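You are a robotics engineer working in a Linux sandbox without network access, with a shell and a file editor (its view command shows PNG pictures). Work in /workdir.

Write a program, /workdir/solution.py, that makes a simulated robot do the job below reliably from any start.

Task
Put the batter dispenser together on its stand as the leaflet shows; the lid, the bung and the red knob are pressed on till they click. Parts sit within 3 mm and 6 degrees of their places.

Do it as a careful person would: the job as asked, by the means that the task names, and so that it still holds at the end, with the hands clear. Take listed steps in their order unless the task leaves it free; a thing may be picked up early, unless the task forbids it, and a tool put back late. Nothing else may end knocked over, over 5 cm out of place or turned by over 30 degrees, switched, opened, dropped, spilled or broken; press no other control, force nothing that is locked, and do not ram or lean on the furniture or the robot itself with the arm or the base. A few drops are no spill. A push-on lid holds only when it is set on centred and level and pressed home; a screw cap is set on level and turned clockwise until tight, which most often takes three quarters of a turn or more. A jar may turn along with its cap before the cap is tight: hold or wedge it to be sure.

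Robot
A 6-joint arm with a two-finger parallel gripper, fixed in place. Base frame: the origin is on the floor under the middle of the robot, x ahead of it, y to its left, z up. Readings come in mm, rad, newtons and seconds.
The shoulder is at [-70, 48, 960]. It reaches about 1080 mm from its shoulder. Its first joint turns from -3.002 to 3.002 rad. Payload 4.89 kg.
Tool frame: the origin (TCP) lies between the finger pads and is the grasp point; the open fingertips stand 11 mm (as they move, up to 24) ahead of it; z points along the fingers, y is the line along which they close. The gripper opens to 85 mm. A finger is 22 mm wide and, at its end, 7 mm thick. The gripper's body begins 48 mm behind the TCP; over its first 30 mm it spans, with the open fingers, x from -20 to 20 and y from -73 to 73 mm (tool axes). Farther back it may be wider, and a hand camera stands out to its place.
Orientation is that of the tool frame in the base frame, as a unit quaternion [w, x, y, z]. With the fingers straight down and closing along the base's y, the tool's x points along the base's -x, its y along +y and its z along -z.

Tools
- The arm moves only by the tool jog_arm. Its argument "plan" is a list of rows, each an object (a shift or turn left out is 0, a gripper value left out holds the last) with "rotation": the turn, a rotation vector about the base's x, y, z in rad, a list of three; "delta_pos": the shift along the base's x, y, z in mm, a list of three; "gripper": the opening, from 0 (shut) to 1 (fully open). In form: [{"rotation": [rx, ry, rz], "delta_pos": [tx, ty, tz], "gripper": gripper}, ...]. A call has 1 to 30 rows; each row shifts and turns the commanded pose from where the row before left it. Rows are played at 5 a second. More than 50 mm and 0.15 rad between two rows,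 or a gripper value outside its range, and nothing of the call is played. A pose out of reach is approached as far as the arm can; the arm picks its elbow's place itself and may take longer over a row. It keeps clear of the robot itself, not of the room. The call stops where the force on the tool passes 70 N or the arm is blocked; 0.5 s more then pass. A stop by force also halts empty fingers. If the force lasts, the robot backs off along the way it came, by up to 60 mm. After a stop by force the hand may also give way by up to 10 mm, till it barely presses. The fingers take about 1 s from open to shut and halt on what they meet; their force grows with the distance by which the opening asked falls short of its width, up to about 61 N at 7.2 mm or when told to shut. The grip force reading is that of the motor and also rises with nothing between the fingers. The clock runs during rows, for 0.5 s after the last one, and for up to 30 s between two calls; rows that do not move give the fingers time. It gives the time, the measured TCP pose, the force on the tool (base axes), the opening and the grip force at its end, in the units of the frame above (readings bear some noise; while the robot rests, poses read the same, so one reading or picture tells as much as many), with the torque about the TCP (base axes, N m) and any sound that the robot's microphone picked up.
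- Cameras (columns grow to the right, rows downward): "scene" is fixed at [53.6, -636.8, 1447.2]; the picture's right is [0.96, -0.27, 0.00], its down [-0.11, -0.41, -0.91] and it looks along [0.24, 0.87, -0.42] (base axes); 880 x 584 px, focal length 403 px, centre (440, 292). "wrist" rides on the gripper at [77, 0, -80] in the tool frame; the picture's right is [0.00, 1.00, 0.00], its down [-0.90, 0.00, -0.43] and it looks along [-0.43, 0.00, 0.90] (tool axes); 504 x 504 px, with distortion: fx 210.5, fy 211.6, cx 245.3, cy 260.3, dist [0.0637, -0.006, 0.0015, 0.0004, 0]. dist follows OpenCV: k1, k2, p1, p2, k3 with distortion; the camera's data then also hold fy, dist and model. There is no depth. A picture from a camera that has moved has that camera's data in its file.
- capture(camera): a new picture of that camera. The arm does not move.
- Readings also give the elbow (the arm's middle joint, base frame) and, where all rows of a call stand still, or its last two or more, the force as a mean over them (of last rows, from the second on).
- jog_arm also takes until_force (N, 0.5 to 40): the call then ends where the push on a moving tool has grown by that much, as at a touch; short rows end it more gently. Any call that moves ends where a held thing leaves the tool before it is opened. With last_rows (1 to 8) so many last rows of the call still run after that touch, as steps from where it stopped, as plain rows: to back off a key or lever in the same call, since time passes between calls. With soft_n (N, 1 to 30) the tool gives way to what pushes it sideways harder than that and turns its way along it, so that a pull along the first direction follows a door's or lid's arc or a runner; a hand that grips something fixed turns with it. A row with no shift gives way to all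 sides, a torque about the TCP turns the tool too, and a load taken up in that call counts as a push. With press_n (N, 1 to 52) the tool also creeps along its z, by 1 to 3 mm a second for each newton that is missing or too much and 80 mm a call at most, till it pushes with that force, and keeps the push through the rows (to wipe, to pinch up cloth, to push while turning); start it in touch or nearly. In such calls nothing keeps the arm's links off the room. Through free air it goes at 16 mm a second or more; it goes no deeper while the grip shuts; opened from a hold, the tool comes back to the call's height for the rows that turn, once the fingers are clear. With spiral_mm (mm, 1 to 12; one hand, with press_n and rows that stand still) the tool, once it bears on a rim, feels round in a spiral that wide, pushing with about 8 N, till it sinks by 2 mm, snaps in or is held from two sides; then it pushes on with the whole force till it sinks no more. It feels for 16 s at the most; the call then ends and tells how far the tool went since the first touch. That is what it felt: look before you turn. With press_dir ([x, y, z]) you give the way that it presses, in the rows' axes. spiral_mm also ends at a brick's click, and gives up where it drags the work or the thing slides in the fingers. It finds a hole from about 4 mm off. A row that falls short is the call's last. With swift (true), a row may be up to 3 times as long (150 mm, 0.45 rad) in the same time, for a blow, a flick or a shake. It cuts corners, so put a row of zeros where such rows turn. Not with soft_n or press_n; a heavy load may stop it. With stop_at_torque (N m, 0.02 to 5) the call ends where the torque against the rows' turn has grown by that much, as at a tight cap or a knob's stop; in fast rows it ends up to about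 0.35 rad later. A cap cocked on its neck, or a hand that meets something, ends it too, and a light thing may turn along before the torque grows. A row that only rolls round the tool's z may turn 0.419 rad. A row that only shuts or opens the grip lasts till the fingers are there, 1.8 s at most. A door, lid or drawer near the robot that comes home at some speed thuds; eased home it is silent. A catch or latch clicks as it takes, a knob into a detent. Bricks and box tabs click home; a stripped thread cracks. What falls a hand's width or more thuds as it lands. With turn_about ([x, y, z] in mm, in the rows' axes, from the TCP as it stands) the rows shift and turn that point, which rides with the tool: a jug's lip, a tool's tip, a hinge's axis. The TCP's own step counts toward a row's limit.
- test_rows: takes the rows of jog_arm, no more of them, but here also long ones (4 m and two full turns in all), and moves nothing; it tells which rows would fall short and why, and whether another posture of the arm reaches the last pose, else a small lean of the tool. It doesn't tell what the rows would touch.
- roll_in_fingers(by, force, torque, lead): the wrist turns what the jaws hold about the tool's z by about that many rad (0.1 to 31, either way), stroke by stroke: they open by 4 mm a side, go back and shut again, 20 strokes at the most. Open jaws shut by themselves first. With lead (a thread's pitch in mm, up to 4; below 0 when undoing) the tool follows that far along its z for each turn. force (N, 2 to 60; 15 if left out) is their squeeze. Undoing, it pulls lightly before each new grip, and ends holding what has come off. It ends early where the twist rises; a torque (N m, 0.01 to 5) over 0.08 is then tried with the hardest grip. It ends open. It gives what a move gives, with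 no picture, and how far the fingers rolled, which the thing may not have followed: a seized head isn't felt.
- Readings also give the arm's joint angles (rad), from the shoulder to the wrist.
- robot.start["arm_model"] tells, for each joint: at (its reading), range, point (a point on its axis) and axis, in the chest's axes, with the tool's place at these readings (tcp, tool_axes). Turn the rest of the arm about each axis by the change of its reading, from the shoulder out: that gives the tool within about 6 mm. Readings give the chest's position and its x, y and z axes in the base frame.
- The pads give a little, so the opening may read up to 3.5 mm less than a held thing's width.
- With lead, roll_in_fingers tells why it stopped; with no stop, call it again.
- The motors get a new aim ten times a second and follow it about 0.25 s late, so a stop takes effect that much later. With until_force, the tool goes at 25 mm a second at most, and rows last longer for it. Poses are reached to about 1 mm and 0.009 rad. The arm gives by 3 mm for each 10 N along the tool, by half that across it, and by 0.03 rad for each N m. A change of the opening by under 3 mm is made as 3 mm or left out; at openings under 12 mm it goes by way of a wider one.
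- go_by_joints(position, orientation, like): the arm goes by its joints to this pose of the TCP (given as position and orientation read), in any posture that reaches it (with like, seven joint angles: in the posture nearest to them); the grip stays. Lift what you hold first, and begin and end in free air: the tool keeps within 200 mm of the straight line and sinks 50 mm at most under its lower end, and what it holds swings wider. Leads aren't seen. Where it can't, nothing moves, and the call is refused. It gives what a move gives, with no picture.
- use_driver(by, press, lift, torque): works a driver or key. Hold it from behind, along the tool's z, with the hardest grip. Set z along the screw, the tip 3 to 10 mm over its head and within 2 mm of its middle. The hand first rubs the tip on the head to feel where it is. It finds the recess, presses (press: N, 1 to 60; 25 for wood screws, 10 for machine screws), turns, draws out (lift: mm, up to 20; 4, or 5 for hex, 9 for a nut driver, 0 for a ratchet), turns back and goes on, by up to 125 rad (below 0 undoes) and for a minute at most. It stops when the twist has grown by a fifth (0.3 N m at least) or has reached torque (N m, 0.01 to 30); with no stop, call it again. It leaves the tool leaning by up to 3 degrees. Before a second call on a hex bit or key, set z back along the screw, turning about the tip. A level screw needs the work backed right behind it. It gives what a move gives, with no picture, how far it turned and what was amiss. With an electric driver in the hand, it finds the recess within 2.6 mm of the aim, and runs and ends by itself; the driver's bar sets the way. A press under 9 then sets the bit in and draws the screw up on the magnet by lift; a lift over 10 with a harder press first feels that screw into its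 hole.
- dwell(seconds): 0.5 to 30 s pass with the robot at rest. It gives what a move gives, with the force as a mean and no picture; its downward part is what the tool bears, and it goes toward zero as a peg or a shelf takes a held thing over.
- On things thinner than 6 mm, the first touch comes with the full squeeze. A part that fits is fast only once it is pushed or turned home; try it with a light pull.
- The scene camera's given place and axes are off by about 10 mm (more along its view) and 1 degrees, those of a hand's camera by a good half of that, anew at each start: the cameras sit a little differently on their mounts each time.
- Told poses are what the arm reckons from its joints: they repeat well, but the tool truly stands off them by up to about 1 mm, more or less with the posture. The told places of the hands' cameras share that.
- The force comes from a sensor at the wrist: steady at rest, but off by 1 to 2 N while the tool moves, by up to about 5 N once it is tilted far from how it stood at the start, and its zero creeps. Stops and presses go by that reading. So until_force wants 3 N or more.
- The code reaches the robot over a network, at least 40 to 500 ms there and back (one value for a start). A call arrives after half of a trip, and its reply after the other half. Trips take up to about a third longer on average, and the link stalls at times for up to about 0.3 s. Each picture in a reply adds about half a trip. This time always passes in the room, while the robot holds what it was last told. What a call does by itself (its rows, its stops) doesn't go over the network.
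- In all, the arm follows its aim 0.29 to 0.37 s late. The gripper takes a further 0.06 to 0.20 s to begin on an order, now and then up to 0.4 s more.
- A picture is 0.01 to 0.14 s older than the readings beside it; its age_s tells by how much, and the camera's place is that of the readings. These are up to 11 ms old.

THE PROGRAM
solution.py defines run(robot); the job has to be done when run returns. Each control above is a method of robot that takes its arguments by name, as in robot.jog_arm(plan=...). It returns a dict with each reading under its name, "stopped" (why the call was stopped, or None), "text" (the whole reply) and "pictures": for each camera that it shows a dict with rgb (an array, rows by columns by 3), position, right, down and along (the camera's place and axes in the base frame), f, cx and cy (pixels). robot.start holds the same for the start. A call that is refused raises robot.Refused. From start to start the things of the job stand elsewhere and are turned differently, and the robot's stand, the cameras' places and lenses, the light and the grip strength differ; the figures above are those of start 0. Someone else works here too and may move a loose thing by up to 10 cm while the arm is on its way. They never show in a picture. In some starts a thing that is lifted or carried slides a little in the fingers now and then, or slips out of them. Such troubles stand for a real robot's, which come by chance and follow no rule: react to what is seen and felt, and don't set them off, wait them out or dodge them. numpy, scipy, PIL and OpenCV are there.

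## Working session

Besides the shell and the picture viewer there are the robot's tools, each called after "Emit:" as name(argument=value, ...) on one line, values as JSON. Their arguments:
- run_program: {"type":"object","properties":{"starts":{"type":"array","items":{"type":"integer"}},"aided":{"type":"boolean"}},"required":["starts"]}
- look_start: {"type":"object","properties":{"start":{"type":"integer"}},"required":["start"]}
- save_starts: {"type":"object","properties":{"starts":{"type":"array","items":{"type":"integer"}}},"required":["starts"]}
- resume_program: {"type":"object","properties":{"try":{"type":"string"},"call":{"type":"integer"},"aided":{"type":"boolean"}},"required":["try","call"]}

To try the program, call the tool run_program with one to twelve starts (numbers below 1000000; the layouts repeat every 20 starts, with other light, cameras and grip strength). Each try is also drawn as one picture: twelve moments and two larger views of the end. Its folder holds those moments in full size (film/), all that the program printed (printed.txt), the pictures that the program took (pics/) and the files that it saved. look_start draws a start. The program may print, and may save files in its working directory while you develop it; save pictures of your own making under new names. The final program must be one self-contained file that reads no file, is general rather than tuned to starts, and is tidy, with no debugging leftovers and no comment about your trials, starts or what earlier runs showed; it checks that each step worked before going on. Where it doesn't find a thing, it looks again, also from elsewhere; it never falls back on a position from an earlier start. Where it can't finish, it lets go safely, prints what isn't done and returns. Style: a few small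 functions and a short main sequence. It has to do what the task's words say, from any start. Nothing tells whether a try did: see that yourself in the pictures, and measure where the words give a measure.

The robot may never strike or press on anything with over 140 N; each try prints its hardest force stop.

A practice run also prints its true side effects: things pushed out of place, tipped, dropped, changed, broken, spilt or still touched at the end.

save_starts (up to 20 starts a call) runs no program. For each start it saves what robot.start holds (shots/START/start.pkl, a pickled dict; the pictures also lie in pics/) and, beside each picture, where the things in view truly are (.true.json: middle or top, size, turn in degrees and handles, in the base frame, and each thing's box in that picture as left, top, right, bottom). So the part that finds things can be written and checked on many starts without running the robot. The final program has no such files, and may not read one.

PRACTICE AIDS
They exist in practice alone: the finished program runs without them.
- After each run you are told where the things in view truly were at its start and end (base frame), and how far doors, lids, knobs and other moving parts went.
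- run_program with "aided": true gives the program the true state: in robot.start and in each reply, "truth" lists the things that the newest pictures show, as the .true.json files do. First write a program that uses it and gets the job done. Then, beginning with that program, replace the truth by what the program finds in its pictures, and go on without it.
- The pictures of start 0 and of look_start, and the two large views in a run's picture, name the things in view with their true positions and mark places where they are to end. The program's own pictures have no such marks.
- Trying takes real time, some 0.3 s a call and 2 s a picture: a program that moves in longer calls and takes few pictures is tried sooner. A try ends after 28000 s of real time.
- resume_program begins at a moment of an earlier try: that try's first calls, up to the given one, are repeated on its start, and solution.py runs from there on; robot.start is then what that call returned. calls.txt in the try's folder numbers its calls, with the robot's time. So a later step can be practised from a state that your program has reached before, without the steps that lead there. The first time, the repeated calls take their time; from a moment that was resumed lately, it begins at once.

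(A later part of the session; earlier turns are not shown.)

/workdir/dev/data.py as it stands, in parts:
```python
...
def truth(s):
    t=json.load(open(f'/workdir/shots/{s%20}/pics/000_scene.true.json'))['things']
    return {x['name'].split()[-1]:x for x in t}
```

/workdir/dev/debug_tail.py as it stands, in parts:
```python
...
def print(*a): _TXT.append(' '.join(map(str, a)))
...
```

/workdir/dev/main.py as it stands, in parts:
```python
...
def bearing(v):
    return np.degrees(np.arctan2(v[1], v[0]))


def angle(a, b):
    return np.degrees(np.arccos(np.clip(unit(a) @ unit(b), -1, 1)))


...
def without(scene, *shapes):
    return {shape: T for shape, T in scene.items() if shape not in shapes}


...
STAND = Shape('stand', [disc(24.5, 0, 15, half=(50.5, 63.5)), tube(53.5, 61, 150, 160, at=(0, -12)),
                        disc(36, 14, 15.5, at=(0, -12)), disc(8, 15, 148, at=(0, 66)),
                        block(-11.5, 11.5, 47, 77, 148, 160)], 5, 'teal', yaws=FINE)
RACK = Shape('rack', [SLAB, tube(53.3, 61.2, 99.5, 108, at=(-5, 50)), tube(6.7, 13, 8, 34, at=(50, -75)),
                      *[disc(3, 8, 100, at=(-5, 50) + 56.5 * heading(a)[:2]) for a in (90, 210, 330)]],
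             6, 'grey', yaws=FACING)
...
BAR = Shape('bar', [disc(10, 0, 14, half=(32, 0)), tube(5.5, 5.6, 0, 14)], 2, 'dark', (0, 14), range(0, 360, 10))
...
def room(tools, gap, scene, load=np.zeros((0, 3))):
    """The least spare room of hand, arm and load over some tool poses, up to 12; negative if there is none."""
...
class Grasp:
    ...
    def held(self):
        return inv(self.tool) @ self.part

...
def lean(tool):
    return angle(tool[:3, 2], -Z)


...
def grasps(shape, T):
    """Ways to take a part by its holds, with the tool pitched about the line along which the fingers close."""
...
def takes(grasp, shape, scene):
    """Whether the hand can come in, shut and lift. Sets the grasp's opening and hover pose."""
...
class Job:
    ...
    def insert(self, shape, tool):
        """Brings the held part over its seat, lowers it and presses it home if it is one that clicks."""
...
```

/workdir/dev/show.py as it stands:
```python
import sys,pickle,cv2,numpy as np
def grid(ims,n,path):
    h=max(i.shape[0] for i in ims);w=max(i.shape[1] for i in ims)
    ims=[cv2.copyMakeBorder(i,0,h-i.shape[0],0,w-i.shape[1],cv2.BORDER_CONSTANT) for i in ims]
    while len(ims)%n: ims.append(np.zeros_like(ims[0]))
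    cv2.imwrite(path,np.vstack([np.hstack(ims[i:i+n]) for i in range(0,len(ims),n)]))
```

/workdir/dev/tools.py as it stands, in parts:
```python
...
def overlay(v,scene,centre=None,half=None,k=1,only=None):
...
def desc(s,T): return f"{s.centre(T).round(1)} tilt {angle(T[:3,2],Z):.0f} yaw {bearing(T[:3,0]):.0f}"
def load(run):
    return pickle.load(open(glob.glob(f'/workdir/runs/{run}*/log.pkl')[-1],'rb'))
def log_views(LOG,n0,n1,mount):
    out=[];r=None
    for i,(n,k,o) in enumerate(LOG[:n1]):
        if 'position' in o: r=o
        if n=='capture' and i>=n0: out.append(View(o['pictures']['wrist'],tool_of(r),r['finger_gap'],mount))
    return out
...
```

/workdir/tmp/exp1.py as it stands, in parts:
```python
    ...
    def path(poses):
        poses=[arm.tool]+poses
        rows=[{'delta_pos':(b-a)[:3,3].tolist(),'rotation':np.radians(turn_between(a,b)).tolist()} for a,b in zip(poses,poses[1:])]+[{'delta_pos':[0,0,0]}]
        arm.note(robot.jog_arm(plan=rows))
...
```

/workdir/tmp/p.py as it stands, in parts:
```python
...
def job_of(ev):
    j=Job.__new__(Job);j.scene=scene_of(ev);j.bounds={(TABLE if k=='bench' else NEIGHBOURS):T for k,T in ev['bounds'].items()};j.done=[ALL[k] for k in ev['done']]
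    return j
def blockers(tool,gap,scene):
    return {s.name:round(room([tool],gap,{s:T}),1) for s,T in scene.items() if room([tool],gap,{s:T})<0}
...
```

```bash
cd /workdir && cat dev/src/5_job.py; cat dev/debug_tail.py; cat dev/build.sh
```

```text
# ---------------------------------------------------------------- the job

ORDER = (HOPPER, ROD, SPRING, LID, BUNG, BAR, KNOB)
CLICKS = (LID, BUNG, KNOB)
# Each part's place on the stand, how far above it the part is brought, and the most pitch of the tool there.
SEATS = {HOPPER: ((0, -12, 66), 50, 62), ROD: ((0, -12, 67), 60, 62), SPRING: ((0, -12, 151), 108, 62),
         LID: ((0, -12, 189), 68, 27), BUNG: ((34, -12, 196), 22, 27), BAR: ((0, -12, 222), 36, 45),
         KNOB: ((0, -12, 236), 24, 17)}
# The tilts at which a toppled part is set down on its way to standing upright.
STEPS = {BUNG: (0, 10, 20), KNOB: (0, 10, 20, 78, 99), LID: (0, 15, 30), SPRING: (0,), BAR: (0, 20)}
# Survey poses: bearing and distance from the base, height, turn of the hand, outward lean.
SURVEY = ((76, 660, 1060, 0, 0), (64, 680, 1060, 70, 0), (50, 560, 1050, 0, 28), (50, 640, 1060, 0, 0),
          (36, 680, 1060, -70, 0), (20, 640, 1060, 0, 0))
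FAIR = 0.42


class Job:
    def __init__(self, robot):
        self.arm, self.scene, self.done = Arm(robot), {}, []
        self.bounds, self.area = {TABLE: pose([500, 500, BENCH])}, np.ones(PLACES.shape[:2], bool)
        self.part, self.held, self.leaning = None, None, 0
        self.variations = cycle([(0, 0, 0), (-7, 50, 60), (7, 100, -60)])

    # ---- moving

    def travel(self, goal, gap=None):
        """Takes the hand, with what it holds, to a pose by a clear way."""
        arm = self.arm
        load = apply(self.held, self.part.skin[::3]) if self.part else np.zeros((0, 3))
        for corner in route(arm.tool, goal, max(arm.gap, gap or 0), {**self.scene, **self.bounds}, load):
            guard = {'until_force': 8} if corner is goal else {}
            if not arm.is_at(corner, 3, 1.5) and not (arm.move(corner, **guard) and arm.is_at(corner, 8, 4)):
                raise Trouble(f'the arm stopped on its way ({arm.stopped})')
        if gap:
            arm.set_gap(gap)

    def settle(self, goal):
        """Takes out what is left of the error in the hand's pose."""
        if not self.arm.is_at(goal, 0.4, 0.4):
            self.arm.move(goal, 5, until_force=8)

    # ---- finding things

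    def survey(self):
        """Pictures of the whole work area, from other places than the last time."""
        views, (aside, further, twist) = [], next(self.variations)
        for side, out, height, roll, tilt in SURVEY:
            self.travel(pose(BASE) @ turn(Z * (side + aside)) @ pose([out + further, 0, height]) @ turn(Y * -tilt)
                        @ turn(Z * (roll + twist)) @ DOWN, 85 if self.arm.gap < 80 else None)
            views.append(self.arm.look())
        return views

    def look_at(self, shape, T, count=4):
        """Close pictures of a thing from all round."""
        top = max(45, apply(T, shape.skin)[:, 2].max() - BENCH)
        bounds = {**self.bounds, TABLE: pose(Z * top) @ self.bounds[TABLE]}
        tools = viewpoints(shape.centre(T), norm(shape.half), self.arm.eye, without(self.scene, shape), bounds, count)
        views = []
        for tool in tools[::1 if posture_for(self.arm.tool)[0][3] < 0 else -1]:
            self.travel(tool, 85 if self.arm.gap < 80 else None)
            views.append(self.arm.look())
        return views

    def spot(self, shape, views, enough=0.3, area=True):
        """Looks for a thing in some pictures. Tells whether it is there."""
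        T, merit = search(shape, views, self.scene, self.area & area)
        if merit > enough:
            self.scene[shape] = T
        return merit > enough

    def find(self, shape, views, enough=0.3, area=True):
        """Looks for a thing in some pictures of the work area, and in fresh ones if it is not in those."""
        for _ in range(4):
            if views and self.spot(shape, views, enough, area):
                return
            views += self.survey()
        raise Trouble(f'the {shape.name} was not found')

    def take_stock(self):
        """Finds everything on the bench, and measures the camera's mount on the stand."""
        scene, views = self.scene, []
        self.arm.move(raised(self.arm.tool, 1060))
        self.find(STAND, views, 0.15)
        for _ in range(2):
            self.calibrate(views)
        wood = np.argwhere(blur(plan_view('wood', views, {}, 0, self.area), 2) > 0.4)[:, ::-1].astype(np.int32)
        self.area = cv2.fillConvexPoly(np.zeros(self.area.shape, np.uint8), cv2.convexHull(wood), 1) > 0
        self.area &= norm(PLACES - scene[STAND][:3, 3], axis=-1) < 490
        self.find(LEAFLET, views)
        self.area &= distance(PLACES, {LEAFLET: scene[LEAFLET] @ pose(Z * 200)}, 300) > 215
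        for shape in (HOPPER, ROD):
            self.find(shape, views)
        self.calibrate(views + self.look_at(STAND, scene[STAND]))
        for shape in (RACK, BOARD):
            self.find(shape, views, FAIR)
        for shape in (HOPPER, ROD, LID, KNOB, BAR, BUNG, SPRING):
            self.spot(shape, views)
        self.bounds[NEIGHBOURS] = pose(scene[STAND][:3, 3]) @ turn(Z * bearing((scene[BOARD] - scene[RACK])[:3, 3]))

    def calibrate(self, views):
        """Fits the stand and the camera's mount together. The foot is nearly square, so each side is tried."""
        results, ring = [], self.seat(HOPPER)
        for spin in (0, 90, 180, 270):
            for view in views:
                view.camera = view.told @ self.arm.mount
            start = nudged(self.scene[STAND], ring, [0, 0, 0, 0, 0, spin])
            T, met = fit(STAND, start, views, self.scene, WITH_MOUNT, (9, 7, 5, 4, 4, 2.5, 1.5, 1.2))
            results.append((met, T, inv(views[0].told) @ views[0].camera))
        _, self.scene[STAND], self.arm.mount = max(results, key=lambda result: result[0])
        self.bounds[TABLE] = pose(self.scene[STAND][:3, 3])
        for view in views:
            view.camera = view.told @ self.arm.mount

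    def recheck(self, shape, views):
        """Fits a thing anew, or seeks it near by if it is not where it was. Gives how far it has moved."""
        old = self.scene[shape]
        T, merit = fit(shape, old, views, self.scene, LEVEL if shape in FIXED else LOOSE)
        if merit < FAIR:
            T, merit = search(shape, views, self.scene, self.area & near(shape.centre(old), 130))
        if merit < FAIR:
            del self.scene[shape]
            return np.inf
        self.scene[shape] = T
        return norm(shape.centre(T) - shape.centre(old))

    def review(self):
        """Looks over the whole bench again after a mishap, as anything loose may have moved."""
        views, scene = self.survey(), self.scene
        if fit(STAND, scene[STAND], views, scene, TIGHT)[1] < FAIR:
            on_stand = {shape: inv(scene[STAND]) @ scene.pop(shape) for shape in self.done}
            self.spot(STAND, views, 0.2)
            self.calibrate(views + self.look_at(STAND, scene[STAND]))
            scene.update({shape: scene[STAND] @ T for shape, T in on_stand.items()})
        for shape in (RACK, BOARD, *ORDER[len(self.done):]):
            if shape not in scene or fit(shape, scene[shape], views, scene, TIGHT)[1] < FAIR:
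                self.spot(shape, views)

    def check_others(self, shape, views):
        """Follows up the things round a part that are in plain view. Tells whether all were in place."""
        steady, centre = True, shape.centre(self.scene[shape])
        for other, T in without(self.scene, shape, LEAFLET, *self.done).items():
            if distance(centre[None], {other: T}, 150)[0] < 150 and share_seen(other, T, views, self.scene) > 0.6:
                if fit(other, T, views, self.scene, TIGHT)[1] < 0.25:
                    steady &= self.recheck(other, views) < 5
        return steady

    def locate(self, shape):
        """Gets a part's exact pose from close pictures, following it if it has been moved."""
        elsewhere = np.ones_like(self.area)
        for _ in range(6):
            if shape not in self.scene:
                self.find(shape, [], 0.25, elsewhere)
            guess = self.scene[shape]
            views = self.look_at(shape, guess)
            results = [search(shape, views, self.scene, self.area & near(shape.centre(guess), 130)),
                       refit(shape, guess, views, self.scene)] if len(views) > 1 else [(None, 0)]
            T, merit = max(results, key=lambda result: result[1])
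            if merit < FAIR:
                del self.scene[shape]
                elsewhere &= ~near(shape.centre(guess), 15)
                continue
            self.scene[shape] = T
            self.check_others(shape, views)
            if norm(shape.centre(T) - shape.centre(guess)) < 35:
                return
        raise Trouble(f'the {shape.name} was not found')

    # ---- handling

    def seat(self, shape):
        """The pose in which a part belongs."""
        return self.scene[STAND] @ pose(SEATS[shape][0])

    def plan(self, shape):
        """Gives a grasp, the tool's pose at the far end and whether that is the part's seat.

        A part that cannot go straight to its seat is turned further upright or brought into the open.
        """
        T, scene, (_, rise, most) = self.scene[shape], {**self.scene, **self.bounds}, SEATS[shape]
        options, spots = list(grasps(shape, T)), list(free_spots(without(scene, shape)))
        seats = [self.seat(shape) @ turn(Z * spin) for spin in SPINS.get(shape, range(0, 360, 15))]
        direct = [g for g in options if g.pitch < most and (lean(g.tool) < 47 or shape not in STEPS)]
        if move := best_move(shape, direct, lambda g: [seat @ inv(g.held) for seat in seats], rise, scene):
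            return *move, True

        def spot_goals(posture):
            parts = [shape.resting(turn(Z * yaw) @ posture, spot) for spot in spots for yaw in range(0, 360, 30)]
            return lambda g: [pose(Z * 0.5) @ part @ inv(g.held) for part in parts]
        for tilt in STEPS.get(shape, ()):
            if tilt < angle(T[:3, 2], Z) - 25:
                if move := best_move(shape, options, spot_goals(turn(Y * tilt)), 45, scene):
                    return *move, False
        if move := best_move(shape, rough_grasps(shape, T), spot_goals(pose(axes=T[:3, :3])), 45, scene):
            return *move, False
        raise Trouble(f'no way to take the {shape.name}')

    def pick(self, shape, grasp):
        arm = self.arm
        self.travel(grasp.hover, grasp.opening)
        self.settle(grasp.hover)
        views, empty = [arm.look()], arm.force[2]
        T, met = fit(shape, self.scene[shape], views, self.scene, TIGHT)
        if met < 0.25 or norm(shape.centre(T) - shape.centre(self.scene[shape])) > 2.5 or not self.check_others(shape, views):
            raise Trouble(f'things have moved round the {shape.name}')
        if not arm.move(grasp.tool, 4, until_force=7) and not arm.is_at(grasp.tool, 2, 3):
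            arm.move(grasp.hover, 10)
            raise Trouble(f'the fingers met something on the way to the {shape.name}')
        arm.set_gap(0)
        if not -4.5 < arm.gap - grasp.width < 4 or arm.gap < 1:
            arm.set_gap(grasp.opening)
            arm.move(grasp.hover, 10)
            raise Trouble(f'the fingers missed the {shape.name}')
        self.part, self.held, self.leaning = shape, inv(arm.tool) @ grasp.part, lean(arm.tool)
        self.held[1, 3] = grasp.held[1, 3]
        del self.scene[shape]
        if shape is HOPPER:
            self.ease_out(empty)
        arm.move(grasp.hover, 10)
        self.check_hold()

    def ease_out(self, empty):
        """Rocks the hopper out of the rack's ring, where it may stick. The load tells if the rack comes along."""
        arm = self.arm
        start, ring = arm.tool, pose(apply(arm.tool @ self.held, Z * 90))
        for degrees in (2, -2.5, 3, -3.5, 2, -3):
            rocking = [nudged(start, ring, [0, 0, 0.7 * k, *heading(90 * k) * degrees]) for k in range(1, 17)]
            arm.follow(rocking + [pose(Z * 13) @ start])
            if empty - arm.force[2] < 4.2:
                return
            arm.move(start, 5)
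        self.release()
        raise Trouble('the hopper sticks in the rack')

    def check_hold(self):
        """Makes sure that the part is still in the fingers, and measures how far it has slid there."""
        arm, shape = self.arm, self.part
        if arm.gap < 1:
            raise Trouble(f'the {shape.name} slipped out')
        view, self.leaning = arm.look(), max(self.leaning, lean(arm.tool))
        slack = (0.7 + self.leaning / 20, 0.3, 3, 0.5, 1.5 + self.leaning / 20, 0.7)
        tries = [fit_edges(shape, arm.tool @ self.held, [view], {}, slack, windows, arm.tool[:3, :3])
                 for windows in ((3, 2, 1.5, 1.2), (12, 8, 5, 3, 2, 1.5, 1.2))]
        T, met = tries[1] if tries[1][1] > tries[0][1] + 0.05 else tries[0]
        if met > 0.25:
            self.held = inv(arm.tool) @ T
        return view

    def release(self, rise=45):
        """Takes the load off the fingers, opens them and draws the hand up."""
        arm = self.arm
        for _ in range(3):
            if arm.force[2] > 4:
                arm.move(pose(Z * min(0.3 * (arm.force[2] - 2), 15)) @ arm.tool, 4)
        self.scene[self.part], self.part = arm.tool @ self.held, None
        arm.set_gap(arm.gap + 10)
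        arm.move(pose(Z * rise) @ arm.tool, 15)

    def set_down(self, tool):
        """Puts the held part down on a board."""
        self.travel(pose(Z * 45) @ tool)
        self.check_hold()
        lowest = apply(tool @ self.held, self.part.skin)[:, 2].min() - self.scene[BOARD][2, 3] - 8
        self.arm.move(pose(Z * (6 - lowest)) @ tool, 10)
        self.arm.move(pose(Z * (-1.5 - lowest)) @ tool, 1.5, until_force=3.5)
        self.release()

    def insert(self, shape, tool):
        """Brings the held part over its seat, lowers it and presses it home if it is one that clicks."""
        arm, rise = self.arm, SEATS[shape][1]
        self.travel(pose(Z * rise) @ tool)
        for attempt in range(3):
            view = self.check_hold()
            if fit(STAND, self.scene[STAND], [view], {**self.scene, shape: arm.tool @ self.held}, TIGHT)[1] < 0.25:
                raise Trouble('the stand has moved')
            tool = aimed(shape, self.seat(shape), arm.tool @ self.held) @ inv(self.held)
            self.settle(pose(Z * rise) @ tool)
            arm.move(pose(Z * (1 if shape is SPRING else -2)) @ tool, 3, until_force=5)
            short = (arm.tool - tool)[2, 3]
            if short < (13 if shape is KNOB else 7 if shape in CLICKS else 3.5):
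                break
            arm.move(pose(Z * rise) @ tool, 10)
        else:
            raise Trouble(f'the {shape.name} does not go in')
        clicked = shape not in CLICKS or self.press(tool)
        self.release(rise)
        if not clicked:
            raise Trouble(f'the {shape.name} did not click')

    def press(self, tool):
        """Pushes down, harder if need be, until a click is heard."""
        arm = self.arm
        for force in (38, 14):
            arm.move(pose(Z * -18) @ pose([*tool[:2, 3], arm.tool[2, 3]], tool[:3, :3]), 2.5, until_force=force)
            if 'snap' in arm.heard or 'click' in arm.heard:
                return True
        return False

    def inspect(self, shape):
        """Checks in close pictures that a part sits in its place."""
        views = self.look_at(shape, self.seat(shape), 3)
        self.scene[STAND], _ = fit(STAND, self.scene[STAND], views, self.scene, (2, 2, 0.3, 0.1, 0.1, 1))
        seat = aimed(shape, self.seat(shape), self.scene[shape])
        T, met = fit(shape, seat, views, self.scene, (3, 3, 3, 2, 2, 4))
        self.scene[shape] = T
        if met < 0.25 or norm(shape.centre(T) - shape.centre(seat)) > 3 or norm(turn_between(seat, T)) > 5:
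            raise Trouble(f'the {shape.name} does not sit in its place')

    def assemble(self, shape):
        """Gets one part into its place. Tells whether that worked."""
        upset = False
        for _ in range(9):
            try:
                if upset:
                    self.empty_hand()
                    self.review()
                    upset = False
                self.locate(shape)
                grasp, tool, final = self.plan(shape)
                self.pick(shape, grasp)
                if not final:
                    self.set_down(tool)
                    continue
                self.insert(shape, tool)
                self.inspect(shape)
                self.done.append(shape)
                return True
            except Trouble as trouble:
                print(trouble)
                upset = True
        return False

    def empty_hand(self):
        """Sets down what the hand still holds on a free spot."""
        if self.part and self.arm.gap > 1:
            shape, scene = self.part, {**self.scene, **self.bounds}
            posture = pose(axes=(self.arm.tool @ self.held)[:3, :3])
            tools = (shape.resting(turn(Z * yaw) @ posture, spot) @ inv(self.held)
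                     for spot in free_spots(scene, 6) for yaw in range(0, 360, 30))
            tool = next((T for T in tools if room([T, pose(Z * 45) @ T], self.arm.gap + 10, scene) >= 0), None)
            if tool is None:
                raise Trouble(f'no free spot for the {shape.name}')
            self.set_down(tool)
        self.part = None


def aimed(shape, seat, now):
    """The seat, spun to the one of its like poses that is nearest to the part's present pose."""
    spins = SPINS.get(shape, np.arange(0, 360, 1.0))
    return min((seat @ turn(Z * spin) for spin in spins), key=lambda T: -np.trace(T[:3, :3].T @ now[:3, :3]))


def run(robot):
    job = Job(robot)
    try:
        job.take_stock()
        for part in ORDER:
            if not job.assemble(part):
                break
        job.empty_hand()
        job.travel(raised(job.arm.tool, 1080))
    except (Trouble, robot.Refused) as trouble:
        print(trouble)
    left = [part.name for part in ORDER if part not in job.done]
    print('Not in place: ' + ', '.join(left) if left else 'The dispenser is put together.')


# ======== development only ========
import pickle as _pk, time as _time, traceback as _tb
_LOG, _EV, _TXT, _print = [], [], [], print
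def print(*a): _TXT.append(' '.join(map(str, a)))
def _d(s, T): return 'None' if T is None else f"{s.centre(T).round(1).tolist()} tilt {angle(T[:3,2],Z):.1f} yaw {bearing(T[:3,0]):.1f}"
class _Rec:
    def __init__(s, r): s.r, s.start, s.Refused, s.t, s.truth = r, r.start, r.Refused, 0, {}
    def __getattr__(s, n):
        def call(**k):
            o = getattr(s.r, n)(**k); _LOG.append((n, k, {a: b for a, b in o.items() if a != 'text'})); s.t = o.get('time', s.t)
            if o.get('stopped') or o.get('heard'):
                print(f"      #{len(_LOG)} t{s.t} {o['position']} F{o['wrist_force']} gap {o['finger_gap']} {str(o.get('stopped') or '')[:40]} {o.get('heard') or ''}")
            if 'truth' in o: s.truth = {x['name'].split()[-1]: x for x in o['truth']}
            return o
        return call
def _wrap(name):
    f = getattr(Job, name)
    def g(self, *a, **k):
        t0 = _time.process_time(); n0 = len(_LOG); sh = a[0] if a and isinstance(a[0], Shape) else self.part
        before = self.held
        try: r = f(self, *a, **k)
        finally:
            _EV.append(dict(name=name, shape=sh and sh.name, n0=n0, n1=len(_LOG), mount=self.arm.mount, held=self.held, part=self.part and self.part.name, tool=self.arm.tool,
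                            scene={s.name: T for s, T in self.scene.items()}, bounds={s.name: T for s, T in self.bounds.items()}, area=np.packbits(self.area), done=[s.name for s in self.done]))
        msg = ''
        if name in ('locate', 'inspect', 'spot', 'recheck') and sh in self.scene:
            msg = _d(sh, self.scene[sh]); t = self.arm.robot.truth.get(sh.name)
            if t and name != 'spot': msg += f" | true {t['centre']} {t['tilt']} {t['yaw']}"
            if name == 'inspect': msg += f" off {(inv(self.seat(sh)) @ self.scene[sh])[:3,3].round(1)}"
        if name == 'calibrate': msg = f"{self.arm.mount[:3,3].round(2)} {turn_between(np.eye(4), self.arm.mount).round(2)} {_d(STAND, self.scene[STAND])}"
        if name == 'plan': msg = f"final {r[2]} cost {r[0].cost:.0f} pitch {r[0].pitch:.0f} lean {lean(r[0].tool):.0f}->{lean(r[1]):.0f} w{r[0].width:.0f}/{r[0].opening:.0f} to {r[1][:3,3].round()} tilt {angle((r[1] @ r[0].held)[:3,2], Z):.0f}"
        if name == 'check_hold': msg = f"slide {(sh.centre(self.held) - sh.centre(before)).round(1)} {turn_between(before, self.held).round(1)} gap {self.arm.gap}" + (f" err {((sh.centre(self.arm.tool @ self.held) - t['centre']) @ self.arm.tool[:3,:3]).round(1)}" if (t := self.arm.robot.truth.get(sh.name)) else '')
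        print(f"{name} {sh.name if sh else ''} #{len(_LOG)} {msg} m={_M[-3:]} [{_time.process_time() - t0:.0f}s]"); _M.clear()
        return r
    setattr(Job, name, g)
_M = []
def _merit(name):
    f = globals()[name]
    def g(*a, **k):
        n = len(_M); r = f(*a, **k); del _M[n:]; _M.append(f'{name[0]}{a[0].name[:2]}{r[1]*100:.0f}'); return r
    globals()[name] = g
for _n in ('fit_edges', 'fit', 'refit', 'search'): _merit(_n)
for _n in ('locate', 'inspect', 'spot', 'calibrate', 'plan', 'check_hold', 'recheck', 'pick', 'insert', 'set_down', 'review'): _wrap(_n)
_run = run
def run(robot):
    rec = _Rec(robot)
    try: _run(rec)
    except Exception: print(_tb.format_exc())
    _pk.dump((robot.start, _LOG, _EV), open('log.pkl', 'wb'))
    print(f'end t={rec.t} calls={len(_LOG)} cpu={_time.process_time():.0f}')
    open('dbg.txt', 'w').write('\n'.join(_TXT) + '\n'); _print(_TXT[-2][-200:], _TXT[-1])
#!/bin/bash
cd /workdir; cat dev/src/*.py > dev/main.py
if [ "$1" = clean ]; then cp dev/main.py solution.py; else cat dev/main.py dev/debug_tail.py > solution.py; fi
python -c "import solution" && wc -l solution.py
```

```bash
cd /workdir && cat dev/tools.py dev/data.py dev/par.sh tmp/p.py tmp/l.py tmp/h.py; ls runs tmp; cat shots/0/pics/000_scene.true.json | head -c 3000
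```

```text
import sys,os,time,pickle;sys.path.insert(0,'/workdir/dev')
os.system('cat /workdir/dev/src/*.py > /workdir/dev/main.py')
import main
from main import *
from data import *
from show import grid
cv2.setNumThreads(1)
ALL=dict(stand=STAND,rack=RACK,board=BOARD,leaflet=LEAFLET,hopper=HOPPER,rod=ROD,spring=SPRING,lid=LID,bung=BUNG,bar=BAR,knob=KNOB)
def tool_of(r):
    w,x,y,z=r['orientation'];return pose(r['position'],Rotation.from_quat([x,y,z,w]).as_matrix())
def mount_of(m): return pose(m[:3],Rotation.from_rotvec(m[3:]).as_matrix())
def views_of(sh,m): return [View(c['pictures']['wrist'],tool_of(r),r['finger_gap'],m) for n,r,c in sh]
def overlay(v,scene,centre=None,half=None,k=1,only=None):
    im=v.lens['rgb'][:,:,::-1].copy();o=np.zeros(2)
    if centre is not None:
        o=np.round(v.project(np.array(centre)[None])[0])-half
        im=cv2.warpAffine(im,np.array([[k,0,-o[0]*k],[0,k,-o[1]*k]],float),(int(2*half*k),)*2,flags=cv2.INTER_CUBIC)
    elif k!=1: im=cv2.warpAffine(im,np.array([[k,0,0],[0,k,0]],float),(int(504*k),)*2,flags=cv2.INTER_CUBIC)
    for s,T in scene.items():
        if only and s not in only: continue
        for u in (v.outline(s,T,scene)[1]-o)*k: cv2.circle(im,tuple(np.round(u*8).astype(int).tolist()),6,(0,255,0),-1,cv2.LINE_AA,3)
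    return im
def desc(s,T): return f"{s.centre(T).round(1)} tilt {angle(T[:3,2],Z):.0f} yaw {bearing(T[:3,0]):.0f}"
def load(run):
    return pickle.load(open(glob.glob(f'/workdir/runs/{run}*/log.pkl')[-1],'rb'))
def log_views(LOG,n0,n1,mount):
    out=[];r=None
    for i,(n,k,o) in enumerate(LOG[:n1]):
        if 'position' in o: r=o
        if n=='capture' and i>=n0: out.append(View(o['pictures']['wrist'],tool_of(r),r['finger_gap'],mount))
    return out
def scene_of(ev): return {ALL[k]:v for k,v in ev['scene'].items()}
import glob,pickle,json,numpy as np
def survey(s):
    d=glob.glob(f'/workdir/runs/01[01]_start{s}')[0]
    return pickle.load(open(d+'/shots.pkl','rb'))
def truth(s):
    t=json.load(open(f'/workdir/shots/{s%20}/pics/000_scene.true.json'))['things']
    return {x['name'].split()[-1]:x for x in t}
#!/bin/bash
# usage: par.sh script a b c ...  -> runs the script on the arguments in two processes
export OMP_NUM_THREADS=1 OPENBLAS_NUM_THREADS=1
s=$1; shift; A=(); B=(); i=0
for x in "$@"; do if ((i++%2)); then B+=($x); else A+=($x); fi; done
python $s "${A[@]}" > tmp/outA.txt 2>&1 & sleep 2; python $s "${B[@]}" > tmp/outB.txt 2>&1; wait
cat tmp/outA.txt tmp/outB.txt
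import sys;sys.path.insert(0,'dev')
from tools import *
from collections import Counter
def job_of(ev):
    j=Job.__new__(Job);j.scene=scene_of(ev);j.bounds={(TABLE if k=='bench' else NEIGHBOURS):T for k,T in ev['bounds'].items()};j.done=[ALL[k] for k in ev['done']]
    return j
def blockers(tool,gap,scene):
    return {s.name:round(room([tool],gap,{s:T}),1) for s,T in scene.items() if room([tool],gap,{s:T})<0}
if __name__=='__main__':
    st,LOG,EV=load('018_start41');ev=[e for e in EV if e['name']=='plan' and e['shape']=='bung'][1];j=job_of(ev)
    sc={**j.scene,**j.bounds};T=j.scene[BUNG]
    gs=[g for g in grasps(BUNG,T)]
    ok=[g for g in gs if takes(g,BUNG,sc)]
    print(len(gs),len(ok))
    print(sorted({(round(g.pitch),round(lean(g.tool)*np.sign(g.tool[2,0])),g.width) for g in gs}))
    for g in gs:
        if g.tool[2,0]>0 and lean(g.tool)<56: print(round(g.pitch),round(lean(g.tool)),g.width,g.held[:3,3].round(1),blockers(g.tool,g.width,without(sc,BUNG)),g in ok if 0 else any(g is o for o in ok))
import sys;sys.path.insert(0,'dev')
from tools import *
st,LOG,EV=load(sys.argv[1])
for i in range(int(sys.argv[2]),int(sys.argv[3])+1):
    n,k,o=LOG[i-1]
    if 'position' in o: print(i,len(k.get('plan',[])),o['position'],f"lean {lean(tool_of(o)):.0f} yaw {bearing(tool_of(o)[:3,0]):.0f}",o['wrist_force'],o['ft_torque'],o['finger_gap'],str(o['stopped'] or '')[:60],o.get('heard') or '')
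    else: print(i,n)
import sys;sys.path.insert(0,'dev')
from tools import *
st,LOG,EV=load(sys.argv[1]);ims=[]
for ev in EV:
    if ev['name']=='check_hold' and ev['shape'] in sys.argv[2:] and ev['n1']>ev['n0']:
        v=log_views(LOG,ev['n0'],ev['n1'],ev['mount'])[0];sh=ALL[ev['shape']];T=ev['tool']@ev['held']
        t=[x for x in LOG[ev['n1']-1][2].get('truth',[]) if x['name'].split()[-1]==sh.name]
        if t: print(ev['n1'],sh.name,'err in tool',((sh.centre(T)-t[0]['centre'])@ev['tool'][:3,:3]).round(1),f"tilt {angle(T[:3,2],Z):.1f} true {t[0]['tilt']}")
        h=int(np.clip(norm(sh.half)*2.6,50,150))
        ims.append(overlay(v,{sh:T},sh.centre(T),h,200/h))
grid([cv2.resize(i,(400,400)) for i in ims],min(4,len(ims)),'tmp/o.png')
runs:
002_start2
003_start12
004_start12
005_start14
006_start14
007_start14
008_start14
009_start14
010_start20
010_start21
010_start22
010_start23
010_start24
010_start25
010_start26
010_start27
010_start28
010_start29
011_start30
011_start31
011_start32
011_start33
011_start34
011_start35
011_start36
011_start37
011_start38
011_start39
012_start43
013_start43
014_start43
015_start43
016_start43
016_start47
017_start43
018_start41
018_start42
018_start44
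018_start45

tmp:
a.py
a2.py
a3.py
a4.py
all.png
b.py
c.py
c2.py
d.py
e.py
exp1.py
h.py
h2.py
l.py
o.png
outA.txt
outB.txt
p.py
s20.png
s21.png
s22.png
s23.png
s24.png
s25.png
s26.png
s27.png
s28.png
s29.png
s30.png
s31.png
s32.png
s33.png
s34.png
s35.png
s36.png
s37.png
s38.png
s39.png
scene20.pkl
scene21.pkl
scene22.pkl
scene23.pkl
scene24.pkl
scene25.pkl
scene26.pkl
scene27.pkl
scene28.pkl
scene29.pkl
scene30.pkl
scene31.pkl
scene32.pkl
scene33.pkl
scene34.pkl
scene35.pkl
scene36.pkl
scene37.pkl
scene38.pkl
scene39.pkl
sp.py
t.py
y.png
z.png
{"time_s": 0.0, "things": [{"name": "dispenser stand", "centre": [633.0, 533.0, 815.0], "size": [150.0, 176.0, 160.0], "yaw": -40.0, "tilt": 0, "foot_top_z": [735.0, 895.0], "box": [483, 274, 533, 337]}, {"name": "batter hopper", "centre": [269.0, 617.0, 800.0], "size": [114.0, 114.0, 130.0], "yaw": 134.0, "tilt": 0, "foot_top_z": [735.0, 865.0], "box": [388, 287, 420, 327]}, {"name": "valve rod", "centre": [414.0, 556.0, 834.0], "size": [26.0, 26.0, 182.0], "yaw": -46.0, "tilt": 0, "foot_top_z": [743.0, 925.0], "box": [446, 279, 453, 321]}, {"name": "valve spring", "centre": [626.0, 321.0, 764.0], "size": [16.0, 16.0, 43.0], "yaw": 150.0, "tilt": 0, "foot_top_z": [743.0, 786.0], "box": [532, 340, 538, 353]}, {"name": "lifting bar", "centre": [377.0, 539.0, 750.0], "size": [84.0, 20.0, 14.0], "yaw": -48.0, "tilt": 0, "foot_top_z": [743.0, 757.0], "box": [429, 323, 451, 334]}, {"name": "hopper lid", "centre": [853.0, 331.0, 759.0], "size": [112.0, 112.0, 33.0], "yaw": -180.0, "tilt": 0, "foot_top_z": [743.0, 776.0], "box": [578, 329, 614, 348]}, {"name": "filler bung", "centre": [736.0, 489.0, 747.0], "size": [27.0, 27.0, 24.0], "yaw": -132.0, "tilt": 111, "foot_top_z": [725.0, 768.0], "box": [536, 318, 544, 325]}, {"name": "red rod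 knob", "centre": [709.0, 404.0, 756.0], "size": [29.0, 29.0, 27.0], "yaw": -162.0, "tilt": 0, "foot_top_z": [743.0, 770.0], "box": [541, 328, 550, 337]}]}
```

View /workdir/start0/pics/000_scene.png

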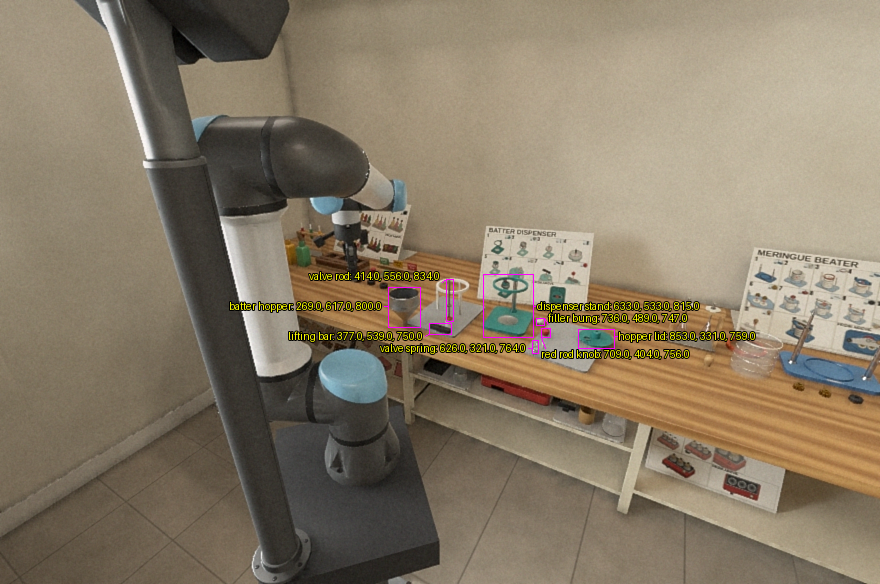

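```bash
cd /workdir && cat > tmp/t.py <<'E'
import sys;sys.path.insert(0,'dev')
from tools import *
for s in range(20):
    t=truth(s);sc,m,a=pickle.load(open(f'tmp/scene{20+s}.pkl','rb'))
    out=f"{s:2d} st{t['stand']['centre'][:2]} y{t['stand']['yaw']:.0f} "
    for k in ('hopper','spring','lid','bung','bar','knob'):
        x=t[k]
        if x['tilt']>1 or (k!='hopper' and x['foot_top_z'][0]<741) or (k=='hopper' and x['foot_top_z'][0]<741):
            T=sc.get(k) if isinstance(sc,dict) else None
            out+=f"| {k} {[int(v) for v in x['centre']]} t{x['tilt']} y{x['yaw']:.0f} "+(f"(fit t{angle(T[:3,2],Z):.0f} dir{bearing(T[:3,2]):.0f}) " if T is not None else '')
    print(out)
print(sc.keys())
E
python tmp/t.py; cat tmp/a.py
```

```text
 0 st[633.0, 533.0] y-40 | hopper [269, 617, 800] t0 y134 (fit t1 dir176) | bung [736, 489, 747] t111 y-132 (fit t50 dir156) 
 1 st[465.0, 618.0] y-38 | bung [457, 333, 747] t111 y16 (fit t110 dir-134) | bar [240, 579, 749] t14 y-118 (fit t13 dir-69) 
 2 st[447.0, 551.0] y-45 | spring [534, 185, 743] t90 y152 (fit t90 dir63) | knob [522, 500, 749] t137 y133 (fit t56 dir-68) 
 3 st[581.0, 535.0] y121 
 4 st[573.0, 500.0] y-40 | spring [682, 436, 743] t90 y45 (fit t90 dir134) 
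 5 st[568.0, 490.0] y-53 | lid [831, 257, 758] t8 y-163 (fit t5 dir-137) | knob [577, 383, 750] t114 y109 (fit t60 dir149) 
 6 st[542.0, 515.0] y140 | bung [593, 175, 747] t111 y-20 (fit t45 dir163) 
 7 st[591.0, 522.0] y-47 | bar [247, 670, 750] t12 y-58 (fit t11 dir141) | knob [853, 251, 749] t78 y-108 (fit t74 dir149) 
 8 st[475.0, 577.0] y-52 | bar [347, 618, 746] t31 y-135 (fit t6 dir-46) 
 9 st[525.0, 527.0] y-46 | knob [773, 230, 749] t138 y177 (fit t57 dir143) 
10 st[429.0, 625.0] y-41 | lid [669, 373, 758] t8 y104 (fit t8 dir-42) | knob [513, 578, 749] t180 y92 (fit t1 dir-64) 
11 st[513.0, 486.0] y-130 
12 st[489.0, 679.0] y-47 | bar [224, 658, 748] t15 y163 (fit t14 dir-138) 
13 st[499.0, 621.0] y-46 | knob [714, 277, 749] t99 y-178 (fit t79 dir134) 
14 st[528.0, 435.0] y-51 | knob [559, 288, 748] t0 y155 (fit t1 dir-161) 
15 st[506.0, 629.0] y-50 | knob [479, 311, 749] t99 y116 (fit t2 dir124) 
16 st[513.0, 558.0] y-46 | bung [671, 230, 748] t3 y-169 (fit t2 dir-71) 
17 st[405.0, 569.0] y-41 | bung [650, 320, 747] t111 y41 (fit t120 dir-42) | knob [373, 305, 749] t180 y111 (fit t1 dir-5) 
18 st[576.0, 534.0] y-143 | bar [252, 680, 750] t12 y160 (fit t7 dir121) 
19 st[638.0, 592.0] y-47 | spring [792, 254, 743] t90 y-127 (fit t90 dir143) 
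dict_keys(['stand', 'leaflet', 'hopper', 'rod', 'rack', 'board', 'lid', 'knob', 'bar', 'bung', 'spring'])
import sys;sys.path.insert(0,'dev')
from tools import *
from types import SimpleNamespace as NS
mounts=pickle.load(open('dev/mounts.pkl','rb'))
for s in map(int,sys.argv[1:]):
    t=truth(s);V=views_of(survey(s),np.eye(4));scene={}
    area=np.ones(PLACES.shape[:2],bool)
    out=[]
    for n in 'stand leaflet hopper rod rack board lid knob bar bung spring'.split():
        sh=ALL[n]
        t0=time.time();T,q=search(sh,V,scene,area)
        if T is None: out.append(f'{n} NONE');continue
        if sh is STAND:
            j=Job.__new__(Job);j.arm=NS(mount=np.eye(4));j.scene={STAND:T};j.bounds={};j.calibrate(V);j.calibrate(V);T=j.scene[STAND];m=j.arm.mount
            wood=plan_view('wood',V,{},0,np.ones_like(area))
            hull=cv2.convexHull(np.argwhere(blur(wood,2)>0.4)[:,::-1].astype(np.int32));area&=cv2.fillConvexPoly(np.zeros(wood.shape,'u1'),hull,1)>0
            area&=norm(PLACES-T[:3,3],axis=-1)<490
        if sh is LEAFLET: area&=distance(PLACES,{LEAFLET:T@pose([0,0,200])},300)>215
        scene[sh]=T
        e=f" e{norm(sh.centre(T)-t[n]['centre']):.0f} t{angle(T[:3,2],Z)-t[n]['tilt']:.0f}" if n in t and n!='board' else f" y{bearing(T[:3,0]):.0f}"
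        out.append(f'{n[:3]} {q*100:.0f}{e}')
    print(s,'|'.join(out),flush=True)
    pickle.dump(({k.name:v for k,v in scene.items()},m,area),open(f'tmp/scene{s}.pkl','wb'))
```

```bash
cd /workdir && cat > tmp/q.py <<'E'
import sys;sys.path.insert(0,'tmp')
from p import *
st,LOG,EV=load('018_start44');ev=[e for e in EV if e['name']=='plan' and e['shape']=='bar'][0];j=job_of(ev)
sc={**j.scene,**j.bounds};T=j.scene[BAR]
print(desc(BAR,T),desc(RACK,sc[RACK]),desc(STAND,sc[STAND]))
print('in rack frame',(inv(sc[RACK])@T)[:3,3].round(),bearing((inv(sc[RACK])@T)[:3,0]),'stand',(inv(sc[STAND])@T)[:3,3].round())
gs=list(grasps(BAR,T));print(len(gs))
res=[]
for g in gs:
    r=room([g.tool],g.width,without(sc,BAR))
    res.append((r,g))
res.sort(key=lambda x:-x[0])
for r,g in res[:14]: print(round(r,1),round(g.pitch),round(lean(g.tool)),g.held[:3,3].round(1),blockers(g.tool,g.width,without(sc,BAR)),blockers(g.tool,g.width+5,sc),takes(g,BAR,sc))
V=log_views(LOG,ev['n0']-14,ev['n0'],ev['mount'])
grid([overlay(v,j.scene,only=[BAR,RACK]) for v in V[-4:]],2,'tmp/o.png')
E
python tmp/q.py
```

```text
[515.3 608.  749.8] tilt 1 yaw 56 [407.5 618.9 789. ] tilt 0 yaw -44 [573.2 499.8 815.6] tilt 0 yaw -40
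in rack frame [86. 67.  8.] 99.73084418267015 stand [-114.   45.    7.]
580
1.2 44 44 [-6.6  0.  44.4] {} {'rack': np.float64(-1.3)} False
-1.0 44 44 [-1.  -0.  35.6] {'rack': np.float64(-1.0)} {'rack': np.float64(-2.2)} False
-1.0 44 44 [-9.6 -0.  43.9] {'rack': np.float64(-1.0)} {'rack': np.float64(-1.0)} False
-2.2 36 36 [16.3  0.  42.4] {'rack': np.float64(-2.2)} {'rack': np.float64(-2.2)} False
-2.2 36 36 [-16.3   0.   42.4] {'rack': np.float64(-2.2)} {'rack': np.float64(-2.2)} False
-3.0 36 36 [12.8  0.  41.9] {'rack': np.float64(-3.0)} {'rack': np.float64(-3.1)} False
-3.0 36 36 [-12.8   0.   41.9] {'rack': np.float64(-3.0)} {'rack': np.float64(-3.1)} False
-3.2 44 44 [-4.5  0.  36.1] {'rack': np.float64(-3.2)} {'rack': np.float64(-3.0)} False
-3.2 44 44 [-13.1  -0.   44.4] {'rack': np.float64(-3.2)} {'rack': np.float64(-3.0)} False
-3.9 44 44 [ 2.   0.  36.1] {'rack': np.float64(-3.9)} {'rack': np.float64(-4.0)} False
-4.2 36 36 [16.3 -0.  39.9] {'rack': np.float64(-4.2)} {'rack': np.float64(-4.2)} False
-4.2 36 36 [-16.3   0.   39.9] {'rack': np.float64(-4.2)} {'rack': np.float64(-4.2)} False
-4.7 44 44 [-4.5  0.  33.6] {'rack': np.float64(-4.7)} {'rack': np.float64(-4.7)} False
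-4.7 44 44 [-13.1   0.   41.9] {'rack': np.float64(-4.7)} {'rack': np.float64(-4.7)} False
```

View /workdir/tmp/o.png

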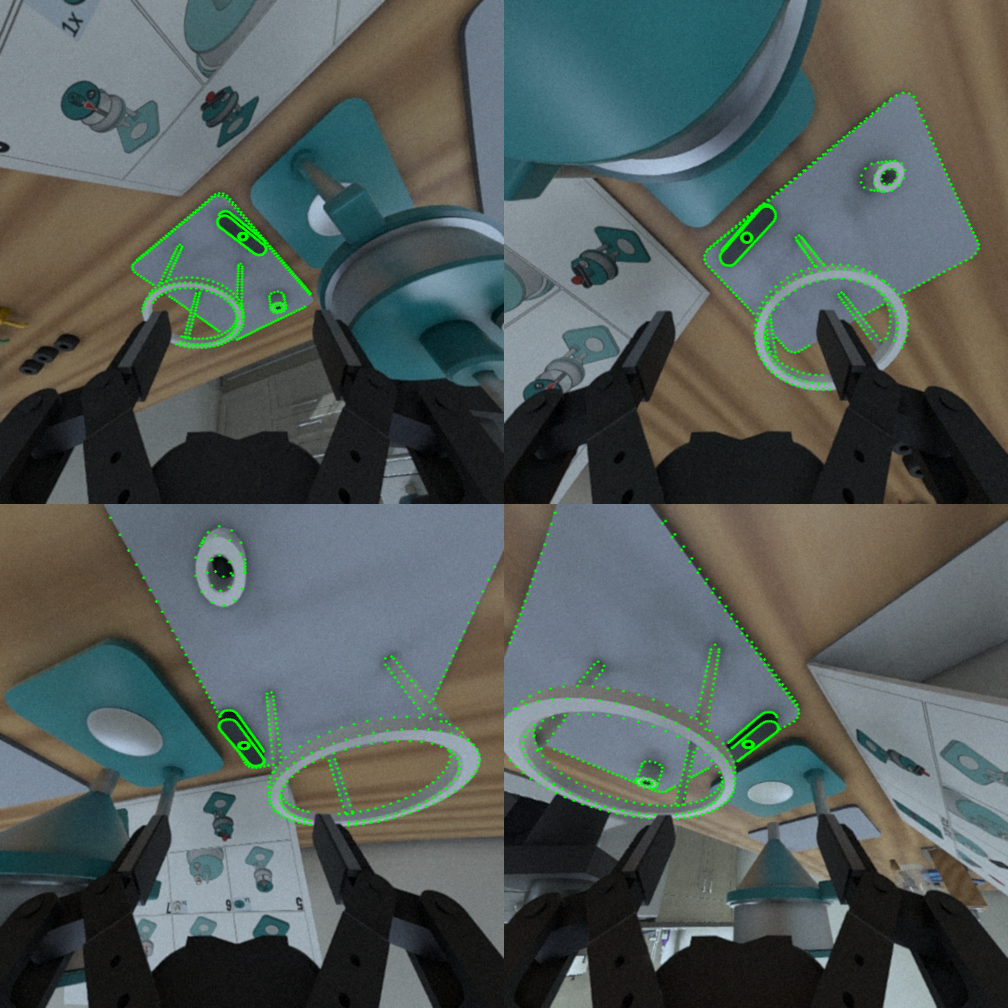

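```bash
cd /workdir && grep -n -A14 "^plan bung" runs/018_start44/dbg.txt | cut -c1-170 | head -40
```

```text
87:plan bung #333 final True cost 2 pitch 0 lean 2->0 w16/30 to [592. 469. 967.] tilt 0 m=[] [0s]
88-check_hold bung #342 slide [-0.2 -0.   0.1] [-0.1  0.9  0. ] gap 16.6 err [-0.4 -0.1  0.4] m=['fkn61', 'fbu43', 'fbu43'] [0s]
89-pick bung #342  m=[] [1s]
90-check_hold bung #346 slide [0.2 0.  0. ] [-0.1  1.4  0. ] gap 16.6 err [-0.  -0.2  0.6] m=['fbu48', 'fbu49'] [0s]
91-      #348 t857.5 [591.0, 469.5, 975.1] F[1.2, 0.6, 1.1] gap 16.6 stopped in row 8: the force on the tool  
92-check_hold bung #350 slide [ 0.4 -0.1  0.2] [-0.1  1.3  0. ] gap 16.6 err [-0.2 -0.   0.3] m=['fst76', 'fbu52', 'fbu52'] [0s]
93-      #352 t862.7 [591.1, 469.4, 975.1] F[0.9, 0.8, 1.2] gap 16.6 stopped in row 9: the force on the tool  
94-      #354 t866.7 [591.5, 470.1, 966.6] F[0.7, 0.6, 0.9] gap 16.6 stopped in row 4: the force on the tool  snap
95-insert bung #356  m=['fst80'] [1s]
96-inspect bung #367 [592.2, 469.6, 943.3] tilt 1.5 yaw 110.8 | true [592.0, 470.0, 943.0] 0 -56.0 off [-0.6  1.  -0.3] m=['fst56', 'fbu70'] [1s]
97-locate bar #383 [515.3, 608.0, 749.8] tilt 0.6 yaw 55.9 | true [516.0, 608.0, 750.0] 0 -124.0 m=['rba75', 'fst62', 'fra62'] [7s]
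98-no way to take the bar
99-review  #396  m=['fbo88', 'fba79', 'fkn81'] [2s]
100-locate bar #411 [515.4, 607.9, 749.8] tilt 0.7 yaw -123.9 | true [516.0, 608.0, 750.0] 0 -124.0 m=['rba76', 'fst60', 'fra61'] [7s]
101-no way to take the bar
```

```bash
cd /workdir && grep -h "^inspect" runs/01[3678]_start4*/dbg.txt | cut -c1-150 | awk '!s[$0]++' | sort -s -k2,2 | head -40
```

```text
inspect bung #367 [592.2, 469.6, 943.3] tilt 1.5 yaw 110.8 | true [592.0, 470.0, 943.0] 0 -56.0 off [-0.6  1.  -0.3] m=['fst56', 'fbu70'] [1s]
inspect hopper #76 [591.3, 541.8, 864.7] tilt 0.4 yaw 165.7 | true [592.0, 541.0, 866.0] 0 11.0 off [ 1.1 -0.9 -1. ] m=['fst68', 'fho60'] [1s]
inspect hopper #53 [590.7, 541.4, 864.9] tilt 0.6 yaw 165.7 | true [591.0, 541.0, 866.0] 0 8.0 off [ 1.4 -0.2 -0.9] m=['fst67', 'fho60'] [1s]
inspect hopper #53 [458.5, 608.4, 865.0] tilt 0.3 yaw 171.8 | true [458.0, 609.0, 866.0] 0 -68.0 off [ 0.8  0.5 -1.2] m=['fst70', 'fho67'] [1s]
inspect hopper #54 [438.9, 543.4, 865.9] tilt 0.1 yaw 165.7 | true [439.0, 543.0, 866.0] 0 -56.0 off [ 0.5  0.4 -0.8] m=['fst64', 'fho67'] [1s]
inspect hopper #54 [564.9, 491.0, 864.5] tilt 0.4 yaw 34.9 | true [565.0, 491.0, 866.0] 0 5.0 off [-0.7  0.1 -1.1] m=['fst65', 'fho67'] [1s]
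inspect hopper #54 [558.4, 482.9, 865.1] tilt 0.4 yaw 156.7 | true [558.0, 483.0, 866.0] 0 52.0 off [-0.7  0.8 -0.9] m=['fst63', 'fho63'] [1s]
inspect lid #229 [458.1, 608.1, 940.9] tilt 0.2 yaw -37.9 | true [458.0, 609.0, 941.0] 0 -38.0 off [ 0.3 -0.2 -0.2] m=['fst71', 'fli72'] [1s]
inspect lid #325 [565.7, 491.7, 940.6] tilt 0.2 yaw -40.2 | true [566.0, 492.0, 941.0] 0 -40.0 off [-0.5  0.5 -0.1] m=['fst64', 'fli70'] [1s]
inspect rod #113 [591.6, 541.3, 893.7] tilt 0.8 yaw 150.7 | true [592.0, 541.0, 894.0] 1 -87.0 off [0.6 0.4 0.7] m=['fst70', 'fro37'] [1s]
inspect rod #85 [590.0, 541.0, 894.1] tilt 0.2 yaw 31.7 | true [590.0, 541.0, 894.0] 0 -2.0 off [0.9 0.6 1. ] m=['fst70', 'fro36'] [1s]
inspect rod #84 [458.1, 608.6, 893.9] tilt 0.2 yaw 51.8 | true [458.0, 609.0, 893.0] 0 -118.0 off [-0.3 -0.1  0.4] m=['fst69', 'fro57'] [1s]
inspect rod #85 [439.3, 543.6, 894.5] tilt 0.1 yaw 164.8 | true [439.0, 543.0, 893.0] 0 -34.0 off [0.4 0.7 0.5] m=['fst66', 'fro60'] [1s]
inspect rod #85 [565.6, 491.3, 893.6] tilt 0.5 yaw 34.9 | true [566.0, 491.0, 893.0] 1 1.0 off [-0.7 -0.1  0.5] m=['fst63', 'fro63'] [1s]
inspect rod #85 [557.5, 483.1, 894.0] tilt 0.6 yaw 156.5 | true [557.0, 484.0, 894.0] 1 112.0 off [-0.5  0.2  0.6] m=['fst61', 'fro58'] [1s]
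inspect spring #134 [589.3, 540.2, 909.9] tilt 0.6 yaw 151.2 | true [590.0, 539.0, 908.0] 0 -134.0 off [0.5 1.6 2.4] m=['fst59', 'fsp43'] [1s]
inspect spring #192 [457.4, 608.2, 910.7] tilt 0.5 yaw 171.4 | true [458.0, 608.0, 908.0] 0 -168.0 off [-0.2 -0.8  2.7] m=['fst68', 'fsp40'] [1s]
inspect spring #289 [565.5, 491.4, 910.3] tilt 0.4 yaw 33.9 | true [566.0, 491.0, 908.0] 179 -100.0 off [-0.5  0.4  2.4] m=['fst61', 'fsp44'] [1s]
```

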